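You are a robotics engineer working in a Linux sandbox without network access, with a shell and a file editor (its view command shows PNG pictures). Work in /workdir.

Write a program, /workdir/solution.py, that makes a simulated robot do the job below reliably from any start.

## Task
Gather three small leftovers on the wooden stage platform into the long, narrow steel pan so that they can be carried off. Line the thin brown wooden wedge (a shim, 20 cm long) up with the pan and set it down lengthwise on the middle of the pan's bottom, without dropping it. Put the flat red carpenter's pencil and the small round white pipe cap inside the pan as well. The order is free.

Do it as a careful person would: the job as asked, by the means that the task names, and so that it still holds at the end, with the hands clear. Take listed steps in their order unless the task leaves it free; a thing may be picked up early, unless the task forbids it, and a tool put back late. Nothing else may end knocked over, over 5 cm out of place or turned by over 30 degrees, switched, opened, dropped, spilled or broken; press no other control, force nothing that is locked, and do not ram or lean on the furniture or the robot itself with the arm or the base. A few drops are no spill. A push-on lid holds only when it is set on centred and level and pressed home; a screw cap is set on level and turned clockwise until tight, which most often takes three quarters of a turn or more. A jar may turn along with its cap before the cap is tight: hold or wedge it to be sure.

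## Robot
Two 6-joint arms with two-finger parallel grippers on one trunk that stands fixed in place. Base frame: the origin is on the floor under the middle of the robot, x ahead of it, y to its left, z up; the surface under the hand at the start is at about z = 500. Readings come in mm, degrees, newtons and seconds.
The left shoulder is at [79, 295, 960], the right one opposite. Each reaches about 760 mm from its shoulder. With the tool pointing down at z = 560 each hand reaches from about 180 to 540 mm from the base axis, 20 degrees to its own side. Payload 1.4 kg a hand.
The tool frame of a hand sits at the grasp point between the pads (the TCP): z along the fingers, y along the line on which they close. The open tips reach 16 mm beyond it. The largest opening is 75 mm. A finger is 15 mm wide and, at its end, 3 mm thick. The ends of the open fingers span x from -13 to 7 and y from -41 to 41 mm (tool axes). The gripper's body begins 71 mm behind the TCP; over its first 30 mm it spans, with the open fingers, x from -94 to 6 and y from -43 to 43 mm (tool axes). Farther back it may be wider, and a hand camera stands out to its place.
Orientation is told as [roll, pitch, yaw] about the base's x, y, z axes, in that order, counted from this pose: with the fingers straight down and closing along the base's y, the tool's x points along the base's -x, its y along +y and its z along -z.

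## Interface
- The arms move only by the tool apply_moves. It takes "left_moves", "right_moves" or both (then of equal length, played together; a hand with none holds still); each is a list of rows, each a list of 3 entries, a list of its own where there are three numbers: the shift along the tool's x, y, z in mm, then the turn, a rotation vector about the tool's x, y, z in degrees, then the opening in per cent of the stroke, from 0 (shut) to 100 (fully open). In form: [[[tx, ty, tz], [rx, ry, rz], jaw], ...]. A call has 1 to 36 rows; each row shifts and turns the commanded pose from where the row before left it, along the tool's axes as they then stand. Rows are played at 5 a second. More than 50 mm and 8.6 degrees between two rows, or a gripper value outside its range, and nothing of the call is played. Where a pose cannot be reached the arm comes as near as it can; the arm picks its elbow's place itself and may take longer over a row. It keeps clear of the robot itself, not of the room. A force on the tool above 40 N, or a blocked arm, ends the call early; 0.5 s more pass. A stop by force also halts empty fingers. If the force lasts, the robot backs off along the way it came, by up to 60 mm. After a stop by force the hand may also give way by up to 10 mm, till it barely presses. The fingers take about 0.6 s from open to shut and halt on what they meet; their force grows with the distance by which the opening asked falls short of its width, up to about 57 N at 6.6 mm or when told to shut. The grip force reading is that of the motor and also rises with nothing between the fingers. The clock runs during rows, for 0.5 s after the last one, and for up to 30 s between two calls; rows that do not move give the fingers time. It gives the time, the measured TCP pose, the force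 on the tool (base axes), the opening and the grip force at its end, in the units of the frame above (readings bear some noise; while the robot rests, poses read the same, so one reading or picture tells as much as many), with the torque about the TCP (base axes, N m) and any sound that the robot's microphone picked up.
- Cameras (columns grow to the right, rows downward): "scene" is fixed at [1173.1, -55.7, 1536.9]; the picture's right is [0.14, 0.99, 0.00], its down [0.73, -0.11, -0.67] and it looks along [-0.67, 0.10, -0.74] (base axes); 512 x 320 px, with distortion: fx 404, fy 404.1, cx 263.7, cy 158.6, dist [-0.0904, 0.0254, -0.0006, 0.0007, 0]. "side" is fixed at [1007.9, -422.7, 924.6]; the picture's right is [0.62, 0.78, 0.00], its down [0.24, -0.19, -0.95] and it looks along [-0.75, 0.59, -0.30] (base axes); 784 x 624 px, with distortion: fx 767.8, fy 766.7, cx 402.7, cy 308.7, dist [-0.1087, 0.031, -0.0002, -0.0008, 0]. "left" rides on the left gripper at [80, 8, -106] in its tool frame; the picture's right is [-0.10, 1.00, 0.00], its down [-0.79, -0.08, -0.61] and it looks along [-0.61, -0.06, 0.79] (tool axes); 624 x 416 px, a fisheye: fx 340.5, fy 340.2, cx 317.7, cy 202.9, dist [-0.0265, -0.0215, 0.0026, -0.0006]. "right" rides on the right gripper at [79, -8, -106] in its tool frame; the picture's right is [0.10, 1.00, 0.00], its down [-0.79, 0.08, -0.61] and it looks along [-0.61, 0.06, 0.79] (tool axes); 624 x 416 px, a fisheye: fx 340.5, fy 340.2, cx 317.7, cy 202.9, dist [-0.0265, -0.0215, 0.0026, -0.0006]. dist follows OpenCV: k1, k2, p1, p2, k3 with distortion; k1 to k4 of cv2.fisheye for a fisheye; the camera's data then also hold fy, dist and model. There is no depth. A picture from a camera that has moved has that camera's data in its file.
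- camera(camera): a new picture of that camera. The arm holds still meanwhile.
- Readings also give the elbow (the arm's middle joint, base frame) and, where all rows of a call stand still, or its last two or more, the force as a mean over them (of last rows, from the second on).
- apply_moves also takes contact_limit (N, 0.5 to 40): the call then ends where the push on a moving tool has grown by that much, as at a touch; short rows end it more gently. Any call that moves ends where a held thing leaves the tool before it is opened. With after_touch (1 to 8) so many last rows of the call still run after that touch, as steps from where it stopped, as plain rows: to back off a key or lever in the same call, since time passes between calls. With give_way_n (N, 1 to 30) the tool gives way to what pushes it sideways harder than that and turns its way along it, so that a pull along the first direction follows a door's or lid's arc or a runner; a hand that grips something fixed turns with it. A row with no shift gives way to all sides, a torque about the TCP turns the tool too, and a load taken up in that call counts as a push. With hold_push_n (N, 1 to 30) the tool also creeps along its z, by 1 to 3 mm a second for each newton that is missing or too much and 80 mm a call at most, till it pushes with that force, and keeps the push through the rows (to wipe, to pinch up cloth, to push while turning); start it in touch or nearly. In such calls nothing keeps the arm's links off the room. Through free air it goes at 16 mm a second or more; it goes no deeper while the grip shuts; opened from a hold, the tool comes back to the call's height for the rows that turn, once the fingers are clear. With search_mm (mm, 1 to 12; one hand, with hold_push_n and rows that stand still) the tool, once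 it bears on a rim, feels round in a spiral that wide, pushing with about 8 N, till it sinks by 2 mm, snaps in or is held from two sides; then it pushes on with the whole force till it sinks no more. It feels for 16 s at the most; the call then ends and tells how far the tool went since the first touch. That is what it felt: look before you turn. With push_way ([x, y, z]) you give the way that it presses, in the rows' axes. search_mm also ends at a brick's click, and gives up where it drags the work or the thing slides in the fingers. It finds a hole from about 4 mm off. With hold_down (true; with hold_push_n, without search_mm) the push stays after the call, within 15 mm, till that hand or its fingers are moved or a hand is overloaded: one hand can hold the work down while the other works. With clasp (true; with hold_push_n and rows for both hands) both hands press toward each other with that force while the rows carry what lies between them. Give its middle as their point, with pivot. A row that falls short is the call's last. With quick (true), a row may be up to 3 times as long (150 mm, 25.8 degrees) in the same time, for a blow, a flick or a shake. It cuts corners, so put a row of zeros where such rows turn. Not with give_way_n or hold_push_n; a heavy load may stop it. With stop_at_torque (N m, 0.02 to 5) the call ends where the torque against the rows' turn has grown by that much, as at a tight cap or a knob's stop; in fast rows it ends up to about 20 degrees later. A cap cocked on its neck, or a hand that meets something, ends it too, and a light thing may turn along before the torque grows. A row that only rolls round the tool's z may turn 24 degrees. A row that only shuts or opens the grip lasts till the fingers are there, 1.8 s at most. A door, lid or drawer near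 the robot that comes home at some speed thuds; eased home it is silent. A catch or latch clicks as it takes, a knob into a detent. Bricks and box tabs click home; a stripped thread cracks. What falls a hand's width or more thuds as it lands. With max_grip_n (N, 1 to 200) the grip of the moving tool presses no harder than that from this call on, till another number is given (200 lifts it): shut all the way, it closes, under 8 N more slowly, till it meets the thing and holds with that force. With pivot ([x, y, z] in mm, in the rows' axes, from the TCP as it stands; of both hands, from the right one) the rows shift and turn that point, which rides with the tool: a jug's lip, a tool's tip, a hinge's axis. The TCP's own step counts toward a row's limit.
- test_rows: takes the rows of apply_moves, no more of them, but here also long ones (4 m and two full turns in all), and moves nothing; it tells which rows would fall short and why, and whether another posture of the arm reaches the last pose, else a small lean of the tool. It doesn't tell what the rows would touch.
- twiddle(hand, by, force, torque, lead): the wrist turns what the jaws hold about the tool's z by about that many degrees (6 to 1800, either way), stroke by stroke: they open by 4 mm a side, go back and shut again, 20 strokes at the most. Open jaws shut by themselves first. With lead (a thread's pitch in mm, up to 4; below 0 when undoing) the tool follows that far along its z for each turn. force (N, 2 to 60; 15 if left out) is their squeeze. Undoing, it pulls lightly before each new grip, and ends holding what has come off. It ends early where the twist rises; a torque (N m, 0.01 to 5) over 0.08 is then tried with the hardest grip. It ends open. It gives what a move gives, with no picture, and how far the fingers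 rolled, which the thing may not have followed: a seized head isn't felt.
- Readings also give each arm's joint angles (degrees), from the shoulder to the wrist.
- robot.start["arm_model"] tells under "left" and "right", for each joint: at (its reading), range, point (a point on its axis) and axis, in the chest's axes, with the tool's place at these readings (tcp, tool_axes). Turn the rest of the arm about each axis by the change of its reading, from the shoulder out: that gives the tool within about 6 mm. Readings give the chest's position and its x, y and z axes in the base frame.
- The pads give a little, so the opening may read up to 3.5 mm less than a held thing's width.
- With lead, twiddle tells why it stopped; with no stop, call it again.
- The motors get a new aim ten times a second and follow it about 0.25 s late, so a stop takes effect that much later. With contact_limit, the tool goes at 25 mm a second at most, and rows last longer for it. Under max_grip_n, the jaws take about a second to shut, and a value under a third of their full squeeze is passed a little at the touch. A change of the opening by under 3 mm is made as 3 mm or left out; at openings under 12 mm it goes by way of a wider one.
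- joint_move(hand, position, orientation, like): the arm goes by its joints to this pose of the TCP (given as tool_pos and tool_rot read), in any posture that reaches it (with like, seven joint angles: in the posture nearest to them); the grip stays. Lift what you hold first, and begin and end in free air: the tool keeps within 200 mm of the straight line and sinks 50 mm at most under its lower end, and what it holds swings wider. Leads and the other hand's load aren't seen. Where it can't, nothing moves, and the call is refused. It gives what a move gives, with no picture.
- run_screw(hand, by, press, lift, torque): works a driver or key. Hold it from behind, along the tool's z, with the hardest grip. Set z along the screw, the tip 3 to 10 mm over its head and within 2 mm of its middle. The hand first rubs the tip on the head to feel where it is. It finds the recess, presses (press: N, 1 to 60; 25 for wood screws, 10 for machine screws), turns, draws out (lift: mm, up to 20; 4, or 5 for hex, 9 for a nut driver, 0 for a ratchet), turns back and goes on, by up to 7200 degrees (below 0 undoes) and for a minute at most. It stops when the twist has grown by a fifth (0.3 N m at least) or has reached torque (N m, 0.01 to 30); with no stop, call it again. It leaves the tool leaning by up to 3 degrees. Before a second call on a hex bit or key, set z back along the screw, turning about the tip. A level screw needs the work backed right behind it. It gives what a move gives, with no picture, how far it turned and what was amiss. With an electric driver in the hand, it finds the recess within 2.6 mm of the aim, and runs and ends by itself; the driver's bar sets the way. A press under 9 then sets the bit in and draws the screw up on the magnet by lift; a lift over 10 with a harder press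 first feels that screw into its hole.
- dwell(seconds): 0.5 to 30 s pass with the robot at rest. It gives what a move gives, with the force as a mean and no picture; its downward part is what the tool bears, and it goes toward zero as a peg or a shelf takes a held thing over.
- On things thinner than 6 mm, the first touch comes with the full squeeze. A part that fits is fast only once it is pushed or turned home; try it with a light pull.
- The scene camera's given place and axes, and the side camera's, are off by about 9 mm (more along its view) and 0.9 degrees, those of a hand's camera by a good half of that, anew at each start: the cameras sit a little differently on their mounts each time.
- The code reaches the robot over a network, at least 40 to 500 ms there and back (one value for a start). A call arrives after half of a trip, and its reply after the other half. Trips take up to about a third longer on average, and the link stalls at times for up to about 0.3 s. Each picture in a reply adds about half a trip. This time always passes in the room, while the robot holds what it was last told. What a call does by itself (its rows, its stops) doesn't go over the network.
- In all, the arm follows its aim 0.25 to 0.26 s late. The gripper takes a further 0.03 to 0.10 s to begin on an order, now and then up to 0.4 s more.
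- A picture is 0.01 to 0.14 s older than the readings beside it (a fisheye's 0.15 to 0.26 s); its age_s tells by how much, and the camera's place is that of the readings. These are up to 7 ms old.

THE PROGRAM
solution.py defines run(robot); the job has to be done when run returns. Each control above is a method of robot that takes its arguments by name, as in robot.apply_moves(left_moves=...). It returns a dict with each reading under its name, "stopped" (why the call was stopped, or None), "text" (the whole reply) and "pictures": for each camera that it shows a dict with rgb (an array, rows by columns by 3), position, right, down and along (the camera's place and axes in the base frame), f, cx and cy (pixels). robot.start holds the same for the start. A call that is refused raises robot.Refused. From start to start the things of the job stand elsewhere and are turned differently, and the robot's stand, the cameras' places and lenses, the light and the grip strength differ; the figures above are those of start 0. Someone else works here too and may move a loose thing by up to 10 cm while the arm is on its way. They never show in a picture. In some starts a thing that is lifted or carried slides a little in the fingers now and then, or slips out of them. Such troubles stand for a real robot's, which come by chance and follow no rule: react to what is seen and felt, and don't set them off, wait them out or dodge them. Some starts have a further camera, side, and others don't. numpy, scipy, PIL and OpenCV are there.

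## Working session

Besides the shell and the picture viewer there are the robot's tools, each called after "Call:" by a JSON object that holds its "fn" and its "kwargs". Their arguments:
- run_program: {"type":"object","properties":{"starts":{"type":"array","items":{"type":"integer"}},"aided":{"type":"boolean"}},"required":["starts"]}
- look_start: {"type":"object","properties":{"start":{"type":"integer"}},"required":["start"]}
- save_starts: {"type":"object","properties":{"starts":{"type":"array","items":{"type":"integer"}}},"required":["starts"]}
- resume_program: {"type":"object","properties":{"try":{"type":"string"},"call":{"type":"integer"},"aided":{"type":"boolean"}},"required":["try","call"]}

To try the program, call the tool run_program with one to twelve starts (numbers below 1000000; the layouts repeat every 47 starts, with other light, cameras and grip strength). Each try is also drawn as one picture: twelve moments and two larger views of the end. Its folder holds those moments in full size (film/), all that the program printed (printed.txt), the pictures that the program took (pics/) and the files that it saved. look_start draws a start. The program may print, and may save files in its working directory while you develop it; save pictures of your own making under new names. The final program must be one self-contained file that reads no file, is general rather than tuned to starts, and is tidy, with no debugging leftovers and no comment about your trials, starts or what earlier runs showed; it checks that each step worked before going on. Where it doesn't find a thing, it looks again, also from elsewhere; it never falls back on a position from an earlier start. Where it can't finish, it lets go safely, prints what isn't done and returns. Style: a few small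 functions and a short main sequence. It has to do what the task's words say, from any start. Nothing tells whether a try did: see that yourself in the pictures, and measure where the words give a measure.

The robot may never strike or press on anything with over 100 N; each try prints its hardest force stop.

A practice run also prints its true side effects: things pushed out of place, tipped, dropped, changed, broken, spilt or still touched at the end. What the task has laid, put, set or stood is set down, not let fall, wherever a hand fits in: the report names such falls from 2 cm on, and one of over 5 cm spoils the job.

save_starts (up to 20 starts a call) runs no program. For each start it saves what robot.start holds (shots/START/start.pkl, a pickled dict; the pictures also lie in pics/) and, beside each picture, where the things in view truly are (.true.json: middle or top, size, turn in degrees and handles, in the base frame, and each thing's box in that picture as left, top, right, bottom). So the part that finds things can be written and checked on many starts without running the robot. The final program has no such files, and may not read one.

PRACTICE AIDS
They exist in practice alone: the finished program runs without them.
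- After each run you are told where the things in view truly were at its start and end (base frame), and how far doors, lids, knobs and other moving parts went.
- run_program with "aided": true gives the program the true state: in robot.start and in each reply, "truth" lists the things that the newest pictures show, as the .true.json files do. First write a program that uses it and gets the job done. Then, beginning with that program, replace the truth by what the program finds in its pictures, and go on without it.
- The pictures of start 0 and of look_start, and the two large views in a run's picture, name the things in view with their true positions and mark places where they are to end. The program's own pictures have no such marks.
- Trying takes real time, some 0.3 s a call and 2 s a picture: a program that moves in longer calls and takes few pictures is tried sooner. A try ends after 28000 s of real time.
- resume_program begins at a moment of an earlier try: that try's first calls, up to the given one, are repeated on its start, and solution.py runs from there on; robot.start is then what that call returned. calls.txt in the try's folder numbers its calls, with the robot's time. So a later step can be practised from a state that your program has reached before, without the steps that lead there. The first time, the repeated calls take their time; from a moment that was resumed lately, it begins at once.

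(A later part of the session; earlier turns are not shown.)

```bash
cd /workdir; cat dev/main.py
```

```text
"""Gathers the shim, the pipe cap and the pencil into the steel pan.

Places are given in the platform's frame: the origin is the top of its near right corner, the axes are the base's.
The plank seams in each picture tell where the hand truly is, and things are found by their outlines. The left hand
fills the pan; what it can't take directly is first laid on a free spot nearer to it.
"""
from functools import reduce

import cv2
import numpy as np
from numpy.linalg import inv, norm
from scipy import ndimage
from scipy.spatial.transform import Rotation

PLATFORM_Z, PLANK, SEAM = 500.0, 143.75, 3.0
PAN_FLOOR, PAN_RIM = 4.0, 78.0
STROKE, GRIP_N, TRAVEL_Z = 75.0, 25, 110.0
X, Y, Z = np.eye(3)
DOWN = np.diag([-1., 1, -1, 1])
BRIGHT, WARM, RED, BLUE = np.array([[.33, .33, .33], [1, 0, -1], [1, -1, 0], [0, 0, 1]])
FINGER_BACK = np.array([[5, .3, 15.7], [7, 2.1, 11.5], [7, 3.7, 0], [7, 6.5, -13], [7, 16, -34], [6.5, 22, -52]])
FINGER_FRONT = np.array([[5, .3, 15.7], [-8, 0, 15], [-14, 0, 5], [-26, .7, -8], [-40, 1.5, -24]])


class Trouble(Exception):
    """A step didn't work; the job looks again and goes on from what it sees."""


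# Geometry

def frame(place=(0, 0, 0), turn=(0, 0, 0)):
    """A pose from a place and a rotation vector in degrees."""
    pose = np.eye(4)
    pose[:3, :3] = Rotation.from_rotvec(turn, degrees=True).as_matrix()
    pose[:3, 3] = place
    return pose


def lying(x, y, z, yaw):
    return frame((x, y, z), yaw * Z)


def tool_at(numbers):
    """A tool pose from x, y, z, roll, pitch and yaw."""
    return frame(numbers[:3], Rotation.from_euler("xyz", numbers[3:], degrees=True).as_rotvec(degrees=True)) @ DOWN


def numbers_of(tool):
    return np.r_[tool[:3, 3], Rotation.from_matrix((tool @ DOWN)[:3, :3]).as_euler("xyz", degrees=True)]


def turn_of(pose):
    return Rotation.from_matrix(pose[:3, :3]).as_rotvec(degrees=True)


def raised(pose, height):
    return frame(height * Z) @ pose


def carry(pose, points):
    """The points as moved by a pose, or by each of an array of poses."""
    return np.asarray(points, float) @ np.swapaxes(pose[..., :3, :3], -1, -2) + pose[..., None, :3, 3]


def unit(v):
    return v / (norm(v, axis=-1, keepdims=True) + 1e-12)


def oblong(length, width, z):
    return np.array([[-1, -1, 1], [1, -1, 1], [1, 1, 1], [-1, 1, 1]]) * [length / 2, width / 2, z]


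def circle(radius, z):
    angle = np.radians(np.arange(0, 360, 30))
    return np.c_[radius * np.cos(angle), radius * np.sin(angle), np.full(len(angle), z)]


def sides(ring):
    return list(zip(ring, np.roll(ring, -1, 0)))


def dotted(lines, step):
    return np.concatenate([np.linspace(a, b, int(norm(b - a) / step) + 2)[1:] for a, b in lines])


# Outlines: each sample is a point, the step along the edge, a point on its inner side, and the tint that is
# stronger there (weights of log red, green and blue).

def stroke(a, b, inside, tint, step):
    a, b = np.asarray(a, float), np.asarray(b, float)
    n = max(1, round(norm(b - a) / step))
    points = a + np.outer((np.arange(n) + .5) / n, b - a)
    return np.stack(np.broadcast_arrays(points, (b - a) / n, np.asarray(inside, float), tint), 1)


def moved(pose, outline):
    out = outline.copy()
    out[:, [0, 2]] = carry(pose, outline[:, [0, 2]])
    out[:, 1] = outline[:, 1] @ pose[:3, :3].T
    return out


def platform_outline():
    parts = [stroke((0, 0, 0), 900 * Y, X, WARM, 12), stroke((0, 0, 0), 700 * X, Y, WARM, 12)]
    for far_edge in PLANK * np.arange(1, 5):
        for x, wood in ((far_edge - SEAM, -1), (far_edge, 1)):
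            parts.append(stroke((x, 0, 0), (x, 900, 0), (x + wood, 0, 0), BRIGHT, 12))
    return np.concatenate(parts)


def finger_outline(opening):
    one = np.concatenate([stroke(a, b, (3, 2, -12), -BRIGHT, 3)
                          for line in (FINGER_BACK, FINGER_FRONT) for a, b in zip(line, line[1:])])
    one = moved(frame(Y * opening / 2), one)
    return np.r_[one, moved(np.diag([1., -1, 1, 1]), one)]


class Thing:
    """A convex thing, as level rings of corners; it is searched for by the second ring."""

    def __init__(self, name, rings, tint, noise, yaws):
        self.name, self.rings, self.tint, self.noise, self.yaws = name, rings, tint, noise, yaws
        self.corners = np.concatenate(rings)
        self.length, self.width, self.height = np.ptp(self.corners, axis=0)

    def silhouette(self, eye):
        shadow = (self.corners[:, :2] - eye[:2]) / np.maximum(eye[2] - self.corners[:, 2:], 1)
        return self.corners[cv2.convexHull(np.float32(shadow), returnPoints=False)[:, 0]]

    def outline(self, eye):
        ring, tint = (self.rings[1], -BRIGHT) if self is PAN else (self.silhouette(eye), self.tint)
        return np.concatenate([stroke(a, b, ring.mean(0), tint, 6) for a, b in sides(ring)])


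PAN = Thing("pan", [oblong(274, 69, 0), oblong(308, 103, PAN_RIM)], -WARM, .08, range(-45, 46, 2))
SHIM = Thing("shim", [oblong(200, 34, 0), oblong(200, 34, 5)], WARM, .05, range(0, 180, 2))
PENCIL = Thing("pencil", [oblong(148, 14, 0), oblong(148, 14, 7.5)], RED, .15, range(0, 180, 3))
CAP = Thing("cap", [circle(26, 0), circle(26, 29), circle(17, 36)], -WARM, .05, [0])
PLATFORM = platform_outline()


# Pictures

class View:
    """A picture with its lens and its camera's pose."""

    def __init__(self, picture):
        axes = Rotation.from_matrix(np.array([picture[k] for k in ("right", "down", "along")]).T)
        self.pose = frame(picture["position"], axes.as_rotvec(degrees=True))
        self.focal = np.array([picture["f"], picture.get("fy", picture["f"])])
        self.centre = np.array([picture["cx"], picture["cy"]])
        self.dist = np.r_[picture.get("dist", []), np.zeros(5)]
        self.fisheye = picture.get("model") == "fisheye"
        self.log = np.log(picture["rgb"].astype(np.float32) + 12)

    def pixels(self, local, field=1.0):
        x, y, z = np.moveaxis(local, -1, 0)
        k, angle = self.dist, np.arctan2(np.hypot(x, y), z)
        if self.fisheye:
            gain = angle * np.polyval([k[3], k[2], k[1], k[0], 1], angle ** 2) / (np.hypot(x, y) + 1e-9)
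        else:
            gain = np.polyval([k[4], k[1], k[0], 1], np.tan(angle) ** 2) / np.maximum(z, 1)
        return np.where(angle[..., None] < field, np.stack([x * gain, y * gain], -1) * self.focal + self.centre, -99)

    def colours(self, local):
        """Log colours at points of the camera's frame; NaN where the picture doesn't show them."""
        uv = np.float32(self.pixels(local)).reshape(len(local), -1, 2)
        return cv2.remap(self.log, uv, None, cv2.INTER_LINEAR, borderValue=[np.nan] * 3).reshape(local.shape)

    def hide(self, ring):
        border = np.int32(self.pixels(dotted(sides(ring), 8), np.pi))
        mask = cv2.fillPoly(np.zeros(self.log.shape[:2], np.uint8), [border], 1)
        self.log[cv2.dilate(mask, np.ones((5, 5))) > 0] = np.nan

    def hide_hand(self, mount, opening):
        root = [[7, 25, -60], [7, 25, -85], [-70, 0, -85], [-70, 1.5, -60]]
        finger = np.r_[FINGER_BACK, root, FINGER_FRONT[::-1]] + Y * opening / 2
        body = np.array([[7, -50, -60], [7, 50, -60], [7, 62, -110], [7, -62, -110]])
        for part in (finger, finger * [1, -1, 1], body):
            self.hide(carry(inv(mount), part))


def edge_profiles(view, outline, reach):
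    """How much like an edge (0 to 1) the picture is at each pixel offset across each sample."""
    point, along, inside, tint = np.moveaxis(outline, 1, 0)
    normal = unit(np.cross(point, along))
    normal *= -np.sign(np.sum(normal * inside, 1, keepdims=True))
    pixel = normal * norm(point, axis=1, keepdims=True) / view.focal[0]
    offsets = np.arange(-reach, reach + .1, .5)
    grid = (point[:, None, None] + pixel[:, None, None] * offsets[:, None, None]
            + along[:, None, None] * np.array([[-.33], [0], [.33]]))
    value = np.einsum("nsac,nc->ns", view.colours(grid), tint) / 3
    fall = np.nan_to_num(-8 * ndimage.gaussian_filter1d(value, 1.6, axis=1, order=1, truncate=2.5)).clip(0)
    return normal, offsets, fall / (fall + .15), np.isfinite(value[:, len(offsets) // 2])


def fit(view, model, prior, cov, reaches, start=None):
    """Lays model(state), an outline in the camera's frame, on the picture's edges.

    Returns the state, its covariance, and for each sample that the picture shows whether it lies on an edge.
    """
    state, stiffness = prior if start is None else start, inv(cov)
    for reach in reaches:
        normal, offsets, strength, shown = edge_profiles(view, model(state), reach + 2)
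        jac = np.stack([np.sum(normal * unit(model(state + nudge)[:, 0]), 1) * view.focal[0] * 100
                        for nudge in np.eye(len(state)) / 100], 1)
        step, rows = np.zeros(len(state)), np.arange(len(jac))
        for window in np.geomspace(reach, max(reach / 5, .7), 7):
            near = np.exp(-.5 * ((offsets - (jac @ step)[:, None]) / (window + 1.5)) ** 2)
            best = np.argmax(strength * near, 1).clip(1, len(offsets) - 2)
            before, peak, after = (strength[rows, best + k] for k in (-1, 0, 1))
            target = offsets[best] + np.clip((before - after) / np.minimum(before - 2 * peak + after, -1e-6), -1, 1) / 4
            for _ in range(2):
                weight = (peak / (1 + ((target - jac @ step) / window) ** 2)) ** 2 / (2 * window)
                hessian = stiffness + jac.T @ (jac * weight[:, None])
                step = np.linalg.solve(hessian, jac.T @ (weight * target) + stiffness @ (prior - state))
        state = state + step
    return state, inv(hessian), ((peak > .2) & (abs(target - jac @ step) < 1.5))[shown]


def overhead(view, low, high, z, tint, noise, cell):
    """On a level grid: the direction in which the tint falls (x, y), and 1 where the picture doesn't show the place."""
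    axes = [np.arange(a, b, cell / 2) for a, b in zip(low, high)]
    grid = np.stack(np.meshgrid(*axes, [z], indexing="ij"), -1)[:, :, 0]
    value = cv2.GaussianBlur(np.float32(view.colours(carry(inv(view.pose), grid)) @ tint), (5, 5), 1.2)
    fall = -2 * np.stack(np.gradient(value[::2, ::2]), -1)
    direction = fall / (norm(fall, axis=-1, keepdims=True) + noise)
    return np.float32(np.dstack([np.nan_to_num(direction), np.isnan(fall.sum(-1))]))


def match(field, lines, cell):
    """For each grid place, how well every one of the lines (anticlockwise round the inside) lies on an edge, up to 1."""
    logs = []
    for a, b in lines:
        cells = np.round(dotted([(a, b)], cell)[:, :2] / cell).astype(int)
        first, last = np.minimum(cells.min(0), 0), np.maximum(cells.max(0), 0)
        kernel = np.zeros(last - first + 1, np.float32)
        np.add.at(kernel, tuple((cells - first).T), 1 / len(cells))
        outward = cv2.transform(field, (unit(np.cross(b - a, Z)) + .2 * Z)[None])
        logs.append(np.log(cv2.filter2D(outward, -1, kernel, anchor=(-first[::-1]).tolist()).clip(.05)))
    return np.exp(np.average(logs, 0, [norm(b - a) ** .5 for a, b in lines]))


def find_corner(views):
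    """The platform's near right corner in the base frame, to within a few centimetres."""
    low, cell = np.array([100, -500]), 6
    field = sum(overhead(view, low, (900, 500), PLATFORM_Z, WARM, .1, cell) for view in views)
    field = cv2.GaussianBlur(field * np.float32([1, 1, 0]), (0, 0), 2)
    score = match(field, [(400 * Y, 0 * Y), (0 * X, 350 * X)], cell)[:380 // cell, :480 // cell]
    return np.r_[low + cell * np.array(np.unravel_index(score.argmax(), score.shape)), PLATFORM_Z]


def refine(thing, view, pose, lengthwise=4.0):
    """The pose fitted to the thing's outline in the picture, and the share of that outline that lies on edges."""
    seen = inv(view.pose) @ pose
    outline = thing.outline(inv(seen)[:3, 3])
    (x, y, yaw), _, hits = fit(view, lambda s: moved(seen @ lying(s[0], s[1], 0, s[2]), outline),
                               np.zeros(3), np.diag([lengthwise, 4, 2]) ** 2, (16, 8, 4))
    return pose @ lying(x, y, 0, yaw), hits.sum() / max(len(hits), len(outline) / 3)


def find(thing, view, low, high, z):
    """The pose in which the thing is seen best, standing at height z between low and high, and a score up to 1."""
    cell = 4 if thing is PAN else 2.5
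    margin = int(thing.length / 2 / cell + 8)
    field = overhead(view, np.array(low) - margin * cell, np.array(high) + margin * cell,
                     z + thing.rings[1][0, 2], thing.tint, thing.noise, cell)
    scores = np.array([match(field, sides(carry(frame(turn=yaw * Z), thing.rings[1])), cell)
                       for yaw in thing.yaws])[:, margin:-margin, margin:-margin]
    k, i, j = np.unravel_index(scores.argmax(), scores.shape)
    pose, share = refine(thing, view, lying(low[0] + i * cell, low[1] + j * cell, z, thing.yaws[k]))
    return pose, scores.max(), share


def find_again(thing, view, expected):
    """Where the thing is now; it may have been moved by a hand's width."""
    pose, score, _ = find(thing, view, np.maximum(expected[:2, 3] - 120, 5), expected[:2, 3] + 120, expected[2, 3])
    if score < .33:
        raise Trouble(f"the {thing.name} is not where it was")
    return same_way(pose, expected, thing)


def follow(thing, view, expected):
    """The thing's exact pose from close by, where a long thing's ends may be out of sight."""
    pose, share = refine(thing, view, expected, 4 if thing is CAP else .05)
    if share < .55:
        raise Trouble(f"the {thing.name} is not where it was")
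    return pose


# Arms

class Arm:
    """An arm with an estimate of its six joint offsets and of the platform's corner, which each picture improves."""

    def __init__(self, robot, side, corner):
        self.robot, self.side, self.reading = robot, side, robot.start
        self.outward = 1 if side == "left" else -1
        self.model = robot.start["arm_model"][side]
        self.aim = self.pose(np.zeros(9))
        self.mount = inv(self.aim) @ View(robot.start["pictures"][side]).pose
        self.mount_cov = np.eye(3) * 16
        self.state, self.cov = np.r_[np.zeros(6), corner], np.diag([2.] * 6 + [20, 20, 3]) ** 2
        self.jaw, self.load = STROKE, None

    def pose(self, state=None):
        state = self.state if state is None else state
        turns = np.subtract(self.reading[f"{self.side}_joint angles"], self.model["at"]) + np.insert(state[:6], 2, 0)
        pose = frame(self.reading["chest position"] - state[6:])
        for turn, axis, point in zip(turns, np.array(self.model["axis"]), np.array(self.model["point"])):
            pose = pose @ frame(point, turn * axis) @ frame(-point)
        tool = Rotation.from_matrix(np.transpose(self.model["tool_axes"]))
        return pose @ frame(self.model["tcp"], tool.as_rotvec(degrees=True))

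    def opening(self):
        return self.reading[f"{self.side}_opening"]

    def has(self, thing):
        return self.jaw == 0 and -6 < self.opening() - thing.width < 3

    def strain(self, tools):
        """A cost for each of these tool poses that grows as it nears the arm's full stretch or a wrist's limit."""
        wrist = carry(tools, [[-44, 0, -166.7]])[..., 0, :] + self.state[6:] - [60, 300 * self.outward, 960]
        out, along = unit(wrist * [1, 1, 0]), tools[..., :3, 2]
        pitch = np.arctan2(np.sum(along * out, -1), along[..., 2]) % (2 * np.pi)
        far, high = np.sum(wrist * out, -1) - 20 - 74 * np.sin(pitch), wrist[..., 2] - 74 * np.cos(pitch)
        span = np.hypot(far, high)
        forearm = np.arctan2(far, high) + np.arccos(np.clip((252 ** 2 + span ** 2 - 264 ** 2) / (2 * 252 * span), -1, 1))
        hinge = unit(np.cross(along, np.cross(Z, out)))
        roll = np.degrees(np.arccos(np.clip(-np.sum(hinge * tools[..., :3, 0], -1), -1, 1)))
        slack = [(516 - span) / 1.5, 88 - abs(np.degrees(pitch - forearm) - 13.8), 118 - roll]
        return sum((np.clip(15 - s, 0, None) / 4) ** 2 for s in slack)

    def play(self, steps):
        """Plays steps of the tool and keeps track of the commanded pose, which the soft joints trail."""
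        for first in range(0, len(steps), 36):
            rows = [[step[:3, 3].tolist(), turn_of(step).tolist(), 100 * self.jaw / STROKE] for step in steps[first:first + 36]]
            self.reading = self.robot.apply_moves(**{f"{self.side}_moves": rows}, max_grip_n=GRIP_N)
            self.aim = reduce(np.matmul, steps[first:first + 36], self.aim)
            if self.reading["stopped"]:
                self.aim = self.pose(np.zeros(9))
                raise Trouble(self.reading["stopped"])

    def travel(self, *targets, pace=35, start=None):
        """Leads the commanded pose through the targets by at most pace mm a row."""
        poses = [self.pose() @ inv(self.pose(np.zeros(9))) @ self.aim if start is None else start]
        for target in targets:
            a, b = numbers_of(poses[-1]), numbers_of(target)
            count = int(max(norm(b[:3] - a[:3]) / pace, np.sum(abs(b[3:] - a[3:])) / 8)) + 1
            poses += [tool_at(numbers) for numbers in np.linspace(a, b, count + 1)[1:]]
        self.play([inv(a) @ b for a, b in zip(poses, poses[1:] + poses[-1:])])

    def nudge(self, target, pace=8):
        """Moves by what the tool lacks to the target, so that it gets there although it trails its command."""
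        self.travel(target, pace=pace, start=self.pose())

    def settle(self, target, within=2.5):
        self.nudge(target, 12)
        for _ in range(3):
            miss = inv(target) @ self.pose()
            if norm(miss[:3, 3]) > 18:
                raise Trouble("the hand is held up")
            if norm(miss[:3, 3]) < within and norm(turn_of(miss)) < within / 2:
                return
            self.nudge(target)

    def touch_down(self, target):
        """Lowers the tool at the target till it bears lightly on what is there."""
        self.settle(raised(target, 28))
        self.nudge(raised(target, 10))
        for _ in range(3):
            below = raised(target, min(self.pose()[2, 3] - target[2, 3], 0) - 6)
            self.nudge(below, 4)
            if self.pose()[2, 3] > target[2, 3] + 9:
                raise Trouble("the hand is held up")
            if self.pose()[2, 3] > below[2, 3] + 3.5:
                return
        raise Trouble("nothing was felt under the hand")

    def set_jaw(self, opening):
        self.jaw = min(opening, STROKE)
        self.play([np.eye(4)] * 4)

    def rise(self, height=TRAVEL_Z):
        self.travel(raised(self.pose(), max(height + 16 - self.pose()[2, 3], 0)), pace=20)

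    def park(self):
        target = tool_at(np.r_[[260, 400 * self.outward, 850] - self.state[6:], 0, 0, 0])
        if norm(target[:3, 3] - self.pose()[:3, 3]) > 40:
            self.travel(target, pace=45)

    def look(self):
        """A picture of the hand's camera without the hand and its load, placed by the platform's edges and seams."""
        view = View(self.robot.camera(camera=self.side)["pictures"][self.side])
        if self.load:
            thing, grip = self.load
            seen = inv(grip @ self.mount)
            view.hide(carry(seen, thing.silhouette(inv(seen)[:3, 3])))
        else:
            fingers = finger_outline(self.opening())
            shift, self.mount_cov, _ = fit(view, lambda s: moved(inv(frame(s) @ self.mount), fingers),
                                           np.zeros(3), self.mount_cov + np.eye(3) / 10, (24, 10, 4))
            self.mount = frame(shift) @ self.mount
        view.hide_hand(self.mount, self.opening())
        cov = self.cov + np.diag([.5] * 6 + [1] * 3) ** 2
        starts = [self.state, *np.random.default_rng(0).multivariate_normal(self.state, cov, 5)]
        fits = [fit(view, lambda s: moved(inv(self.pose(s) @ self.mount), PLATFORM), self.state, cov, (24, 10, 4), start)
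                for start in starts]
        self.state, self.cov, _ = max(fits, key=lambda r: r[2].sum() - 2 * (r[0] - self.state) @ inv(cov) @ (r[0] - self.state))
        view.pose = self.pose() @ self.mount
        return view


# Planning

def in_pan(pose, scene):
    return np.all(abs((inv(scene[PAN]) @ pose)[:2, 3]) < [PAN.length / 2, PAN.width / 2 - 5])


def jaw_for(thing):
    return thing.width + (20 if thing is CAP else 16)


def grips(thing):
    """Tool poses in the thing's frame that pinch it across its width, and a cost for each."""
    poses, costs = [], []
    for tilt in range(-10, 55, 5):
        for shift in (0, -5) if thing is CAP else (0, -20, 20, -40, 40):
            pose = frame(shift * X, -tilt * Y) @ DOWN @ frame(-8 * Z)
            poses.append(raised(pose, (13 if thing is CAP else 0) - carry(pose, FINGER_FRONT)[:, 2].min()))
            costs.append((tilt / 25) ** 2 + (shift / (5 if thing is CAP else 20)) ** 2)
    return np.array(poses), np.array(costs)


def hand_points(opening):
    finger = dotted(sides(np.r_[FINGER_BACK, [[6, 24, -62], [-72, 2, -62]], FINGER_FRONT[::-1]]), 9) + Y * opening / 2
    body = dotted(sides(oblong(100, 86, -71) - 44 * X), 20)
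    camera = dotted(sides(oblong(40, 52, -88) + 80 * X), 20)
    return np.r_[finger, finger * [1, -1, 1], body, camera]


def clearance(points, scene, spared):
    """About how far each point is from the things; the pan's far side counts as a wall, for the cup stands there."""
    gaps = []
    for thing, pose in scene.items():
        if thing is not spared:
            x, y, z = np.moveaxis(carry(inv(pose), points), -1, 0)
            gap = np.hypot(x, y) - CAP.width / 2 if thing is CAP else np.maximum(abs(x) - thing.length / 2, abs(y) - thing.width / 2)
            if thing is PAN:
                gap = np.maximum(gap, -gap - 17 * (1 - z / PAN_RIM))
                gaps.append(np.maximum(85 - y, z - 170))
            gaps.append(np.maximum(gap, z - thing.height + (12 * (thing is SHIM and in_pan(pose, scene)))))
    return np.min(gaps, 0)


def view_pose(tool):
    """From where the hand's camera sees what lies at this tool pose; also for an array of poses."""
    pose = tool.copy()
    pose[..., :3, 3] += 45 * unit(tool[..., :3, 0] * [1, 1, 0]) + TRAVEL_Z * (Z - tool[..., :3, 2] * [1, 1, 0])
    return pose


def holds(arms, thing, spots, grip_poses, scene):
    """Costs by arm, spot and grip for holding the thing there, and its best pose for each (it may be turned round)."""
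    turns = np.array([frame(turn=yaw * Z) for yaw in range(0, 360, 15 if thing is CAP else 180)])
    poses = np.array(spots)[:, None] @ turns
    tools = poses[:, :, None] @ grip_poses
    costs = np.array([arm.strain(tools) + arm.strain(view_pose(tools)) / 2 for arm in arms])
    near = costs.min(0) < 100
    points = carry(tools[near], hand_points(jaw_for(thing) - 8))
    gap = np.minimum(clearance(points, scene, thing).min(-1), points[:, -10:, 2].min(-1) - 5)
    costs[:, near] += (np.clip(10 - gap, 0, 15) / 3) ** 2
    return costs.min(2), poses[np.arange(len(spots))[:, None], costs.argmin(2)]


def goals(thing, scene):
    """The thing's places in the pan: the shim in the middle, the cap and the pencil on it, toward opposite ends."""
    if thing is SHIM:
        return [raised(scene[PAN], PAN_FLOOR)]
    spots = [scene[PAN] @ frame((end * (84 if thing is CAP else 40), 0, PAN_FLOOR + 5)) for end in (-1, 1)]
    other = scene.get(PENCIL if thing is CAP else CAP)
    if other is not None and in_pan(other, scene):
        return [max(spots, key=lambda spot: norm(spot[:2, 3] - other[:2, 3]))]
    return [spot for spot in spots if spot[0, 3] > 35] or spots


def free_spots(thing, scene):
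    """Poses on the platform in which the thing lies well clear of the others and of the edges."""
    spots = np.array([lying(x, y, 0, yaw) for x in range(60, 230, 40) for y in range(80, 330, 40)
                      for yaw in ([0] if thing is CAP else range(0, 180, 30))])
    points = carry(spots, dotted(sides(thing.rings[0]), 15))
    return list(spots[np.minimum(clearance(points, scene, thing), points[..., :2].min(-1) + 10).min(-1) > 25])


def plan(arms, thing, scene):
    """The arm, the thing's pose as it is to be taken, the grip, and the free spot to lay it on (None: into the pan)."""
    ends = goals(thing, scene)
    spots = [scene[thing], *ends, *free_spots(thing, scene)]
    grip_poses, grip_costs = grips(thing)
    costs, poses = holds(arms, thing, spots, grip_poses, scene)
    costs[1, 1:len(ends) + 1] = np.inf
    onward = (costs + costs[:, 1:len(ends) + 1].min(1, keepdims=True) + grip_costs).min((0, 2)) + 5
    onward[:len(ends) + 1] = [np.inf] + [0] * len(ends)
    total = costs[:, :1] + costs + grip_costs + onward[:, None]
    arm, spot, grip = np.unravel_index(total.argmin(), total.shape)
    if total.min() > 90:
        raise Trouble(f"the {thing.name} is out of reach")
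    return arms[arm], poses[arm, 0, grip], grip_poses[grip], spots[spot] if spot > len(ends) else None


# The job

def survey(arms, scene, wanted, round_):
    """Looks at the platform from above with both hands, from another place each round, and notes what is seen."""
    views = []
    for arm in arms:
        arm.jaw = STROKE
        ahead, aside = [(0, 0), (50, -30), (20, 30)][round_ % 3]
        arm.travel(tool_at([ahead - 10, 265 + 135 * arm.outward + aside, 340, 0, 0, 0]), pace=45)
        views.append(arm.look())
    for thing in wanted:
        pose, score, _ = max((find(thing, view, (5, 5), (400, 540), 0) for view in views), key=lambda seen: seen[1])
        scene.pop(thing, None)
        if score > .35:
            scene[thing] = raised(pose, PAN_FLOOR) if thing is not PAN and PAN in scene and in_pan(pose, scene) else pose


def same_way(pose, like, thing):
    """The pose, turned round so that it faces like the other."""
    yaw = turn_of(inv(pose) @ like)[2]
    return pose @ frame(turn=(yaw if thing is CAP else 180 * round(yaw / 180)) * Z)


def pick(arm, thing, pose, grip, scene):
    arm.jaw = jaw_for(thing)
    arm.travel(view_pose(pose @ grip))
    scene[thing] = find_again(thing, arm.look(), pose)
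    shift, pose = inv(pose) @ scene[thing], scene[thing]
    if norm(shift[:3, 3]) > 25 or norm(turn_of(shift)) > 12:
        raise Trouble(f"the {thing.name} has been moved")
    arm.travel(raised(pose @ grip, TRAVEL_Z - 15), raised(pose @ grip, 40), pace=25)
    pose = same_way(follow(thing, arm.look(), pose), pose, thing)
    if thing is CAP:
        arm.settle(raised(pose @ grip, 28))
        arm.settle(pose @ grip)
    else:
        arm.touch_down(pose @ grip)
    arm.set_jaw(0)
    if not arm.has(thing):
        raise Trouble(f"the fingers missed the {thing.name}")
    arm.load = thing, frame((inv(pose) @ arm.pose() - grip)[0, 3] * X) @ grip


def over_pan(arm, scene):
    """Looks at the pan from beside it and carries the load over its place there, which is returned."""
    thing, grip = arm.load
    arm.travel(tool_at(np.r_[carry(scene[PAN], [-40, -70, TRAVEL_Z + 20])[0], 0, 0, 60]), pace=30)
    pan = scene[PAN] = find_again(PAN, arm.look(), scene[PAN])
    costs, poses = holds([arm], thing, goals(thing, scene), grip[None], scene)
    if costs.min() > 60:
        raise Trouble("the pan is out of reach")
    spot = poses[0, costs.argmin(), 0]
    arm.travel(raised(spot @ grip, TRAVEL_Z - 15), pace=30)
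    scene[PAN] = follow(PAN, arm.look(), pan)
    return scene[PAN] @ inv(pan) @ spot


def set_down(arm, spot, scene):
    """Sets the load down on the spot or, if that is None, in the pan."""
    thing, grip = arm.load
    arm.rise()
    if spot is None:
        spot = over_pan(arm, scene)
        arm.settle(raised(spot @ grip, 80))
    else:
        arm.travel(raised(spot @ grip, TRAVEL_Z), raised(spot @ grip, 40), pace=30)
    arm.touch_down(spot @ grip)
    if not arm.has(thing):
        raise Trouble(f"the {thing.name} has slipped out")
    arm.set_jaw(jaw_for(thing) - 6)
    arm.load, scene[thing] = None, spot


def worked(step, *arguments):
    try:
        step(*arguments)
    except Trouble as trouble:
        print(f"{step.__name__}: {trouble}")
        return False
    return True


def bring(arms, thing, scene):
    """Takes the thing into the pan, or to a free spot on its way there; failing that, it is put back."""
    arm, pose, grip, spot = plan(arms, thing, scene)
    for other in arms:
        if other is not arm:
            other.park()
    if worked(pick, arm, thing, pose, grip, scene):
        for target in (spot, spot, scene[thing]):
            if not arm.has(thing) or worked(set_down, arm, target, scene):
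                break
    arm.load = None
    if arm.jaw == 0:
        arm.set_jaw(jaw_for(thing) - 6)
    arm.rise()


def is_done(thing, scene):
    if thing not in scene or PAN not in scene or not in_pan(scene[thing], scene):
        return False
    miss = inv(scene[PAN]) @ same_way(scene[thing], scene[PAN], thing)
    return thing is not SHIM or (abs(miss[0, 3]) < 12 and abs(miss[1, 3]) < 8 and norm(turn_of(miss)) < 4)


def run(robot):
    corner = find_corner([View(robot.start["pictures"][name]) for name in ("scene", "left", "right")])
    arms = [Arm(robot, side, corner) for side in ("left", "right")]
    scene, todo = {}, [SHIM, CAP, PENCIL]
    for round_ in range(12):
        survey(arms, scene, [PAN, *(thing for thing in todo if thing is SHIM or not is_done(thing, scene))], 0)
        if PAN not in scene:
            continue
        todo = [thing for thing in todo if not is_done(thing, scene)]
        if not todo:
            break
        if todo[0] in scene:
            try:
                bring(arms, todo[0], scene)
            except Trouble as trouble:
                print(trouble)
                todo.pop(0)
    print("not done:", [thing.name for thing in todo])
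```

```bash
cd /workdir; cat dev/footer.py; cat dev/ed.py; cat dev/v.py; cat build.sh; ls runs
```

```text
# ---- dev footer
import pickle as _pk, time as _tm, sys as _sys
np.set_printoptions(precision=1, suppress=True, linewidth=200)
_LOG = []; _S = {'truth': {}, 'n': 0, 'c': None}
_NAMES = {'pan': 'mud pan', 'shim': 'cedar shim', 'pencil': 'carpenter pencil', 'cap': 'pipe cap'}
def _note(r):
    tr = r.get('truth') or []
    for t in (tr.get('things', []) if isinstance(tr, dict) else tr):
        if 'centre' in t:
            _S['truth'][t['name']] = t
            if t['name'] == 'iced drink cup' and _S['c'] is None: _S['c'] = np.array([t['centre'][0] - 98.5, t['centre'][1] - 570, 500])
def _true(name):
    t = _S['truth'].get(_NAMES[name])
    return None if t is None or _S['c'] is None else lying(*(np.array(t['centre']) - _S['c']), t.get('yaw', 0))
class _Proxy:
    def __init__(s, r): s.r = r; s.start = r.start; s.Refused = r.Refused; _note(r.start)
    def __getattr__(s, name):
        def call(**k):
            r = getattr(s.r, name)(**k); _S['n'] += 1; _note(r)
            if name == 'camera': _S['pic'] = r['pictures'][k['camera']]
            else: _LOG.append(('move', _S['n'], k, {a: b for a, b in r.items() if a not in ('pictures', 'truth')}))
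            if r.get('stopped'): print('  STOP', _S['n'], r['stopped'])
            return r
        return call
def _wrap(owner, name, after):
    f = owner[name] if isinstance(owner, dict) else getattr(owner, name)
    def g(*a, **k):
        n = _S['n']; out = f(*a, **k); after(out, n, *a, **k); return out
    owner.__setitem__(name, g) if isinstance(owner, dict) else setattr(owner, name, g)
def _a_find(out, n, thing, view, *a, **k):
    P, sc = out[:2]; T = _true(thing.name); o = ''
    if T is not None:
        e = inv(T) @ P; o = f'err {e[:2,3]} {(turn_of(e)[2]+90)%180-90 if thing is not CAP else 0:.1f} tz {T[2,3]:.0f}'
    print(f'  [{getattr(view,"n",0)}] find {thing.name} {P[:3,3]} y{turn_of(P)[2]:.0f} sc {sc:.2f} sh {out[2]:.2f} {o}')
    _LOG.append(('find', getattr(view, 'n', 0), thing.name, a, P, sc, T))
def _a_follow(P, n, thing, view, E):
    T = _true(thing.name); o = ''; e = inv(E) @ P
    if T is not None: t = inv(T) @ P; o = f'err {t[:2,3]} {(turn_of(t)[2]+90)%180-90 if thing is not CAP else 0:.1f}'
    print(f'  [{view.n}] follow {thing.name} d {e[:2,3]} {turn_of(e)[2]:.1f} sh {_S["sh"]:.2f} {o}'); _LOG.append(('find', view.n, thing.name, (E,), P, _S['sh'], T))
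_wrap(globals(), 'follow', _a_follow); _wrap(globals(), 'refine', lambda out, *a: _S.update(sh=out[1]))
def _a_look(view, n, arm):
    view.n = _S['n']; print(f'[{view.n}] look {arm.side} at {numbers_of(arm.pose())} st {arm.state} t {arm.reading["time_s"]}')
    _LOG.append(('look', view.n, arm.side, dict(pic={**_S['pic'], 'rgb': cv2.imencode('.png', _S['pic']['rgb'])[1]}, pose=view.pose, mount=arm.mount, state=arm.state, cov=arm.cov, reading={a: b for a, b in arm.reading.items() if a not in ('pictures', 'truth')}, load=arm.load and (arm.load[0].name, arm.load[1]), truth={k: _true(k) for k in _NAMES})))
def _a_plan(out, n, arms, thing, scene):
    arm, pose, grip, spot = out; print(f'PLAN {thing.name} {arm.side} tool {numbers_of(pose@grip)} grip {grip[:3,3]} via {None if spot is None else np.r_[spot[:2,3],turn_of(spot)[2]]}')
def _a_travel(out, n, arm, *t, **k):
    if VERBOSE: print(f'    [{_S["n"]}] to {numbers_of(t[-1])} miss {numbers_of(arm.pose())-numbers_of(t[-1])} lag {arm.pose(np.zeros(9))[:3,3]-arm.aim[:3,3]} F {arm.reading[arm.side+"_force"]}')
def _a_jaw(out, n, arm, o):
    print(f'  [{_S["n"]}] jaw {o} -> {arm.opening()} {arm.reading[arm.side+"_gripper_force"]}N at {numbers_of(arm.pose())} F {arm.reading[arm.side+"_force"]}')
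_wrap(globals(), 'find', _a_find); _wrap(globals(), 'plan', _a_plan); _wrap(Arm, 'look', _a_look); _wrap(Arm, 'travel', _a_travel); _wrap(Arm, 'set_jaw', _a_jaw)
VERBOSE = True
if 1:
    _p = print
    def print(*a): _OUT.append(' '.join(map(str, a)))
    _OUT = []
_run = run
def run(robot):
    t = _tm.time()
    try: _run(_Proxy(robot))
    finally:
        print('END calls', _S['n'], 'real', round(_tm.time() - t), 'cpu', round(_tm.process_time()))
        open('out.txt', 'w').write('\n'.join(_OUT) + '\n'); _p('\n'.join(l[:110] for l in _OUT if not l.startswith((' ', '[', 'PLAN'))))
        _pk.dump((dict(robot.start, pictures=None), _S['c'], _LOG), open('log.pkl', 'wb'))
"""helpers to edit dev/main.py by top-level/method name"""
import re
P='/workdir/dev/main.py'
def sub(a,b,n=1):
    s=open(P).read(); assert s.count(a)>=1 and (n==0 or s.count(a)==n),(s.count(a),a); open(P,'w').write(s.replace(a,b))
def put(name,text,ind=''):
    s=open(P).read(); m=re.search(rf'^{ind}(def|class) {name}\b.*?(?=\n+^{ind and " {0,4}"}[^\s)]|\n*\Z)',s,re.S|re.M); assert m,name
    open(P,'w').write(s[:m.start()]+text.strip('\n')+s[m.end():] if text.strip() else s[:m.start()].rstrip('\n')+s[m.end():])
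def meth(name,text): put(name,text,'    ')
"""v.py run ncols scale [call numbers...] : logged looks with overlays -> /tmp/m.png"""
import sys,pickle,glob,os; sys.path[:0]=['dev','.']
from main import *; import main
TH={t.name:t for t in(PAN,SHIM,PENCIL,CAP)}
def rundir(a): return a if os.path.isdir(a) else sorted(glob.glob(f'runs/*_start{a}'))[-1]
def load(run): return pickle.load(open(rundir(run)+'/log.pkl','rb'))
def view_of(L,hide=True):
    pic=dict(L['pic']); pic['rgb']=cv2.imdecode(pic['rgb'],1); v=View(pic); v.rgb=pic['rgb']; v.pose=L['pose']
    if hide:
        side='left' if 'side' not in L else L['side']
        if L['load']:
            seen=inv(L['load'][1]@L['mount']); v.hide(carry(seen,TH[L['load'][0]].silhouette(inv(seen)[:3,3])))
        v.hide_hand(L['mount'],L['reading'][side+'_opening'])
    return v
def looks(run):
    st,c,LOG=load(run); out={}
    for e in LOG:
        if e[0]=='look': out[e[1]]=dict(e[3],side=e[2],finds=[])
        if e[0]=='find' and e[1] in out: out[e[1]]['finds'].append(e[2:])
    return out
def dots(o,v,P,col):
    for u in v.pixels(carry(inv(v.pose),P)):
        if u[0]>0: cv2.circle(o,tuple(np.int32(u*8)),7,col,-1,cv2.LINE_AA,3)
def draw(L,n):
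    v=view_of(L); o=v.rgb.copy(); m=np.uint8(np.isnan(v.log[...,0])); cv2.drawContours(o,cv2.findContours(m,0,1)[0],-1,(255,0,255),1)
    dots(o,v,PLATFORM[::2,0],(0,0,255))
    for name,a,P,sc,T in L['finds']: dots(o,v,carry(P,TH[name].outline(carry(inv(P),v.pose[None,:3,3])[0])[:,0]),(0,255,0))
    cv2.putText(o,str(n)+' '+' '.join(f'{f[0]} {f[3]:.2f}' for f in L['finds']),(4,408),0,.55,(255,255,0),1,cv2.LINE_AA); return o
def sheet(ims,nc,sc):
    ims=[cv2.resize(i,None,fx=sc,fy=sc,interpolation=cv2.INTER_AREA) for i in ims]; ims+=[0*ims[0]]*(-len(ims)%nc)
    cv2.imwrite('/tmp/m.png',np.vstack([np.hstack(ims[i:i+nc]) for i in range(0,len(ims),nc)])[...,::-1])
if __name__=='__main__':
    os.system('rm -f /tmp/m.png'); a=sys.argv[1:]; ims=[]
    if ':' in a[2]:
        for x in a[2:]:
            r,ns=x.split(':'); K=looks(r); ims+=[draw(K[n],f'{r[-6:]}/{n}') for n in (map(int,ns.split(',')) if ns else K)]
        sheet(ims,int(a[0]),float(a[1]))
cat dev/main.py dev/footer.py > solution.py
004_start0
006_start0
007_start0
```

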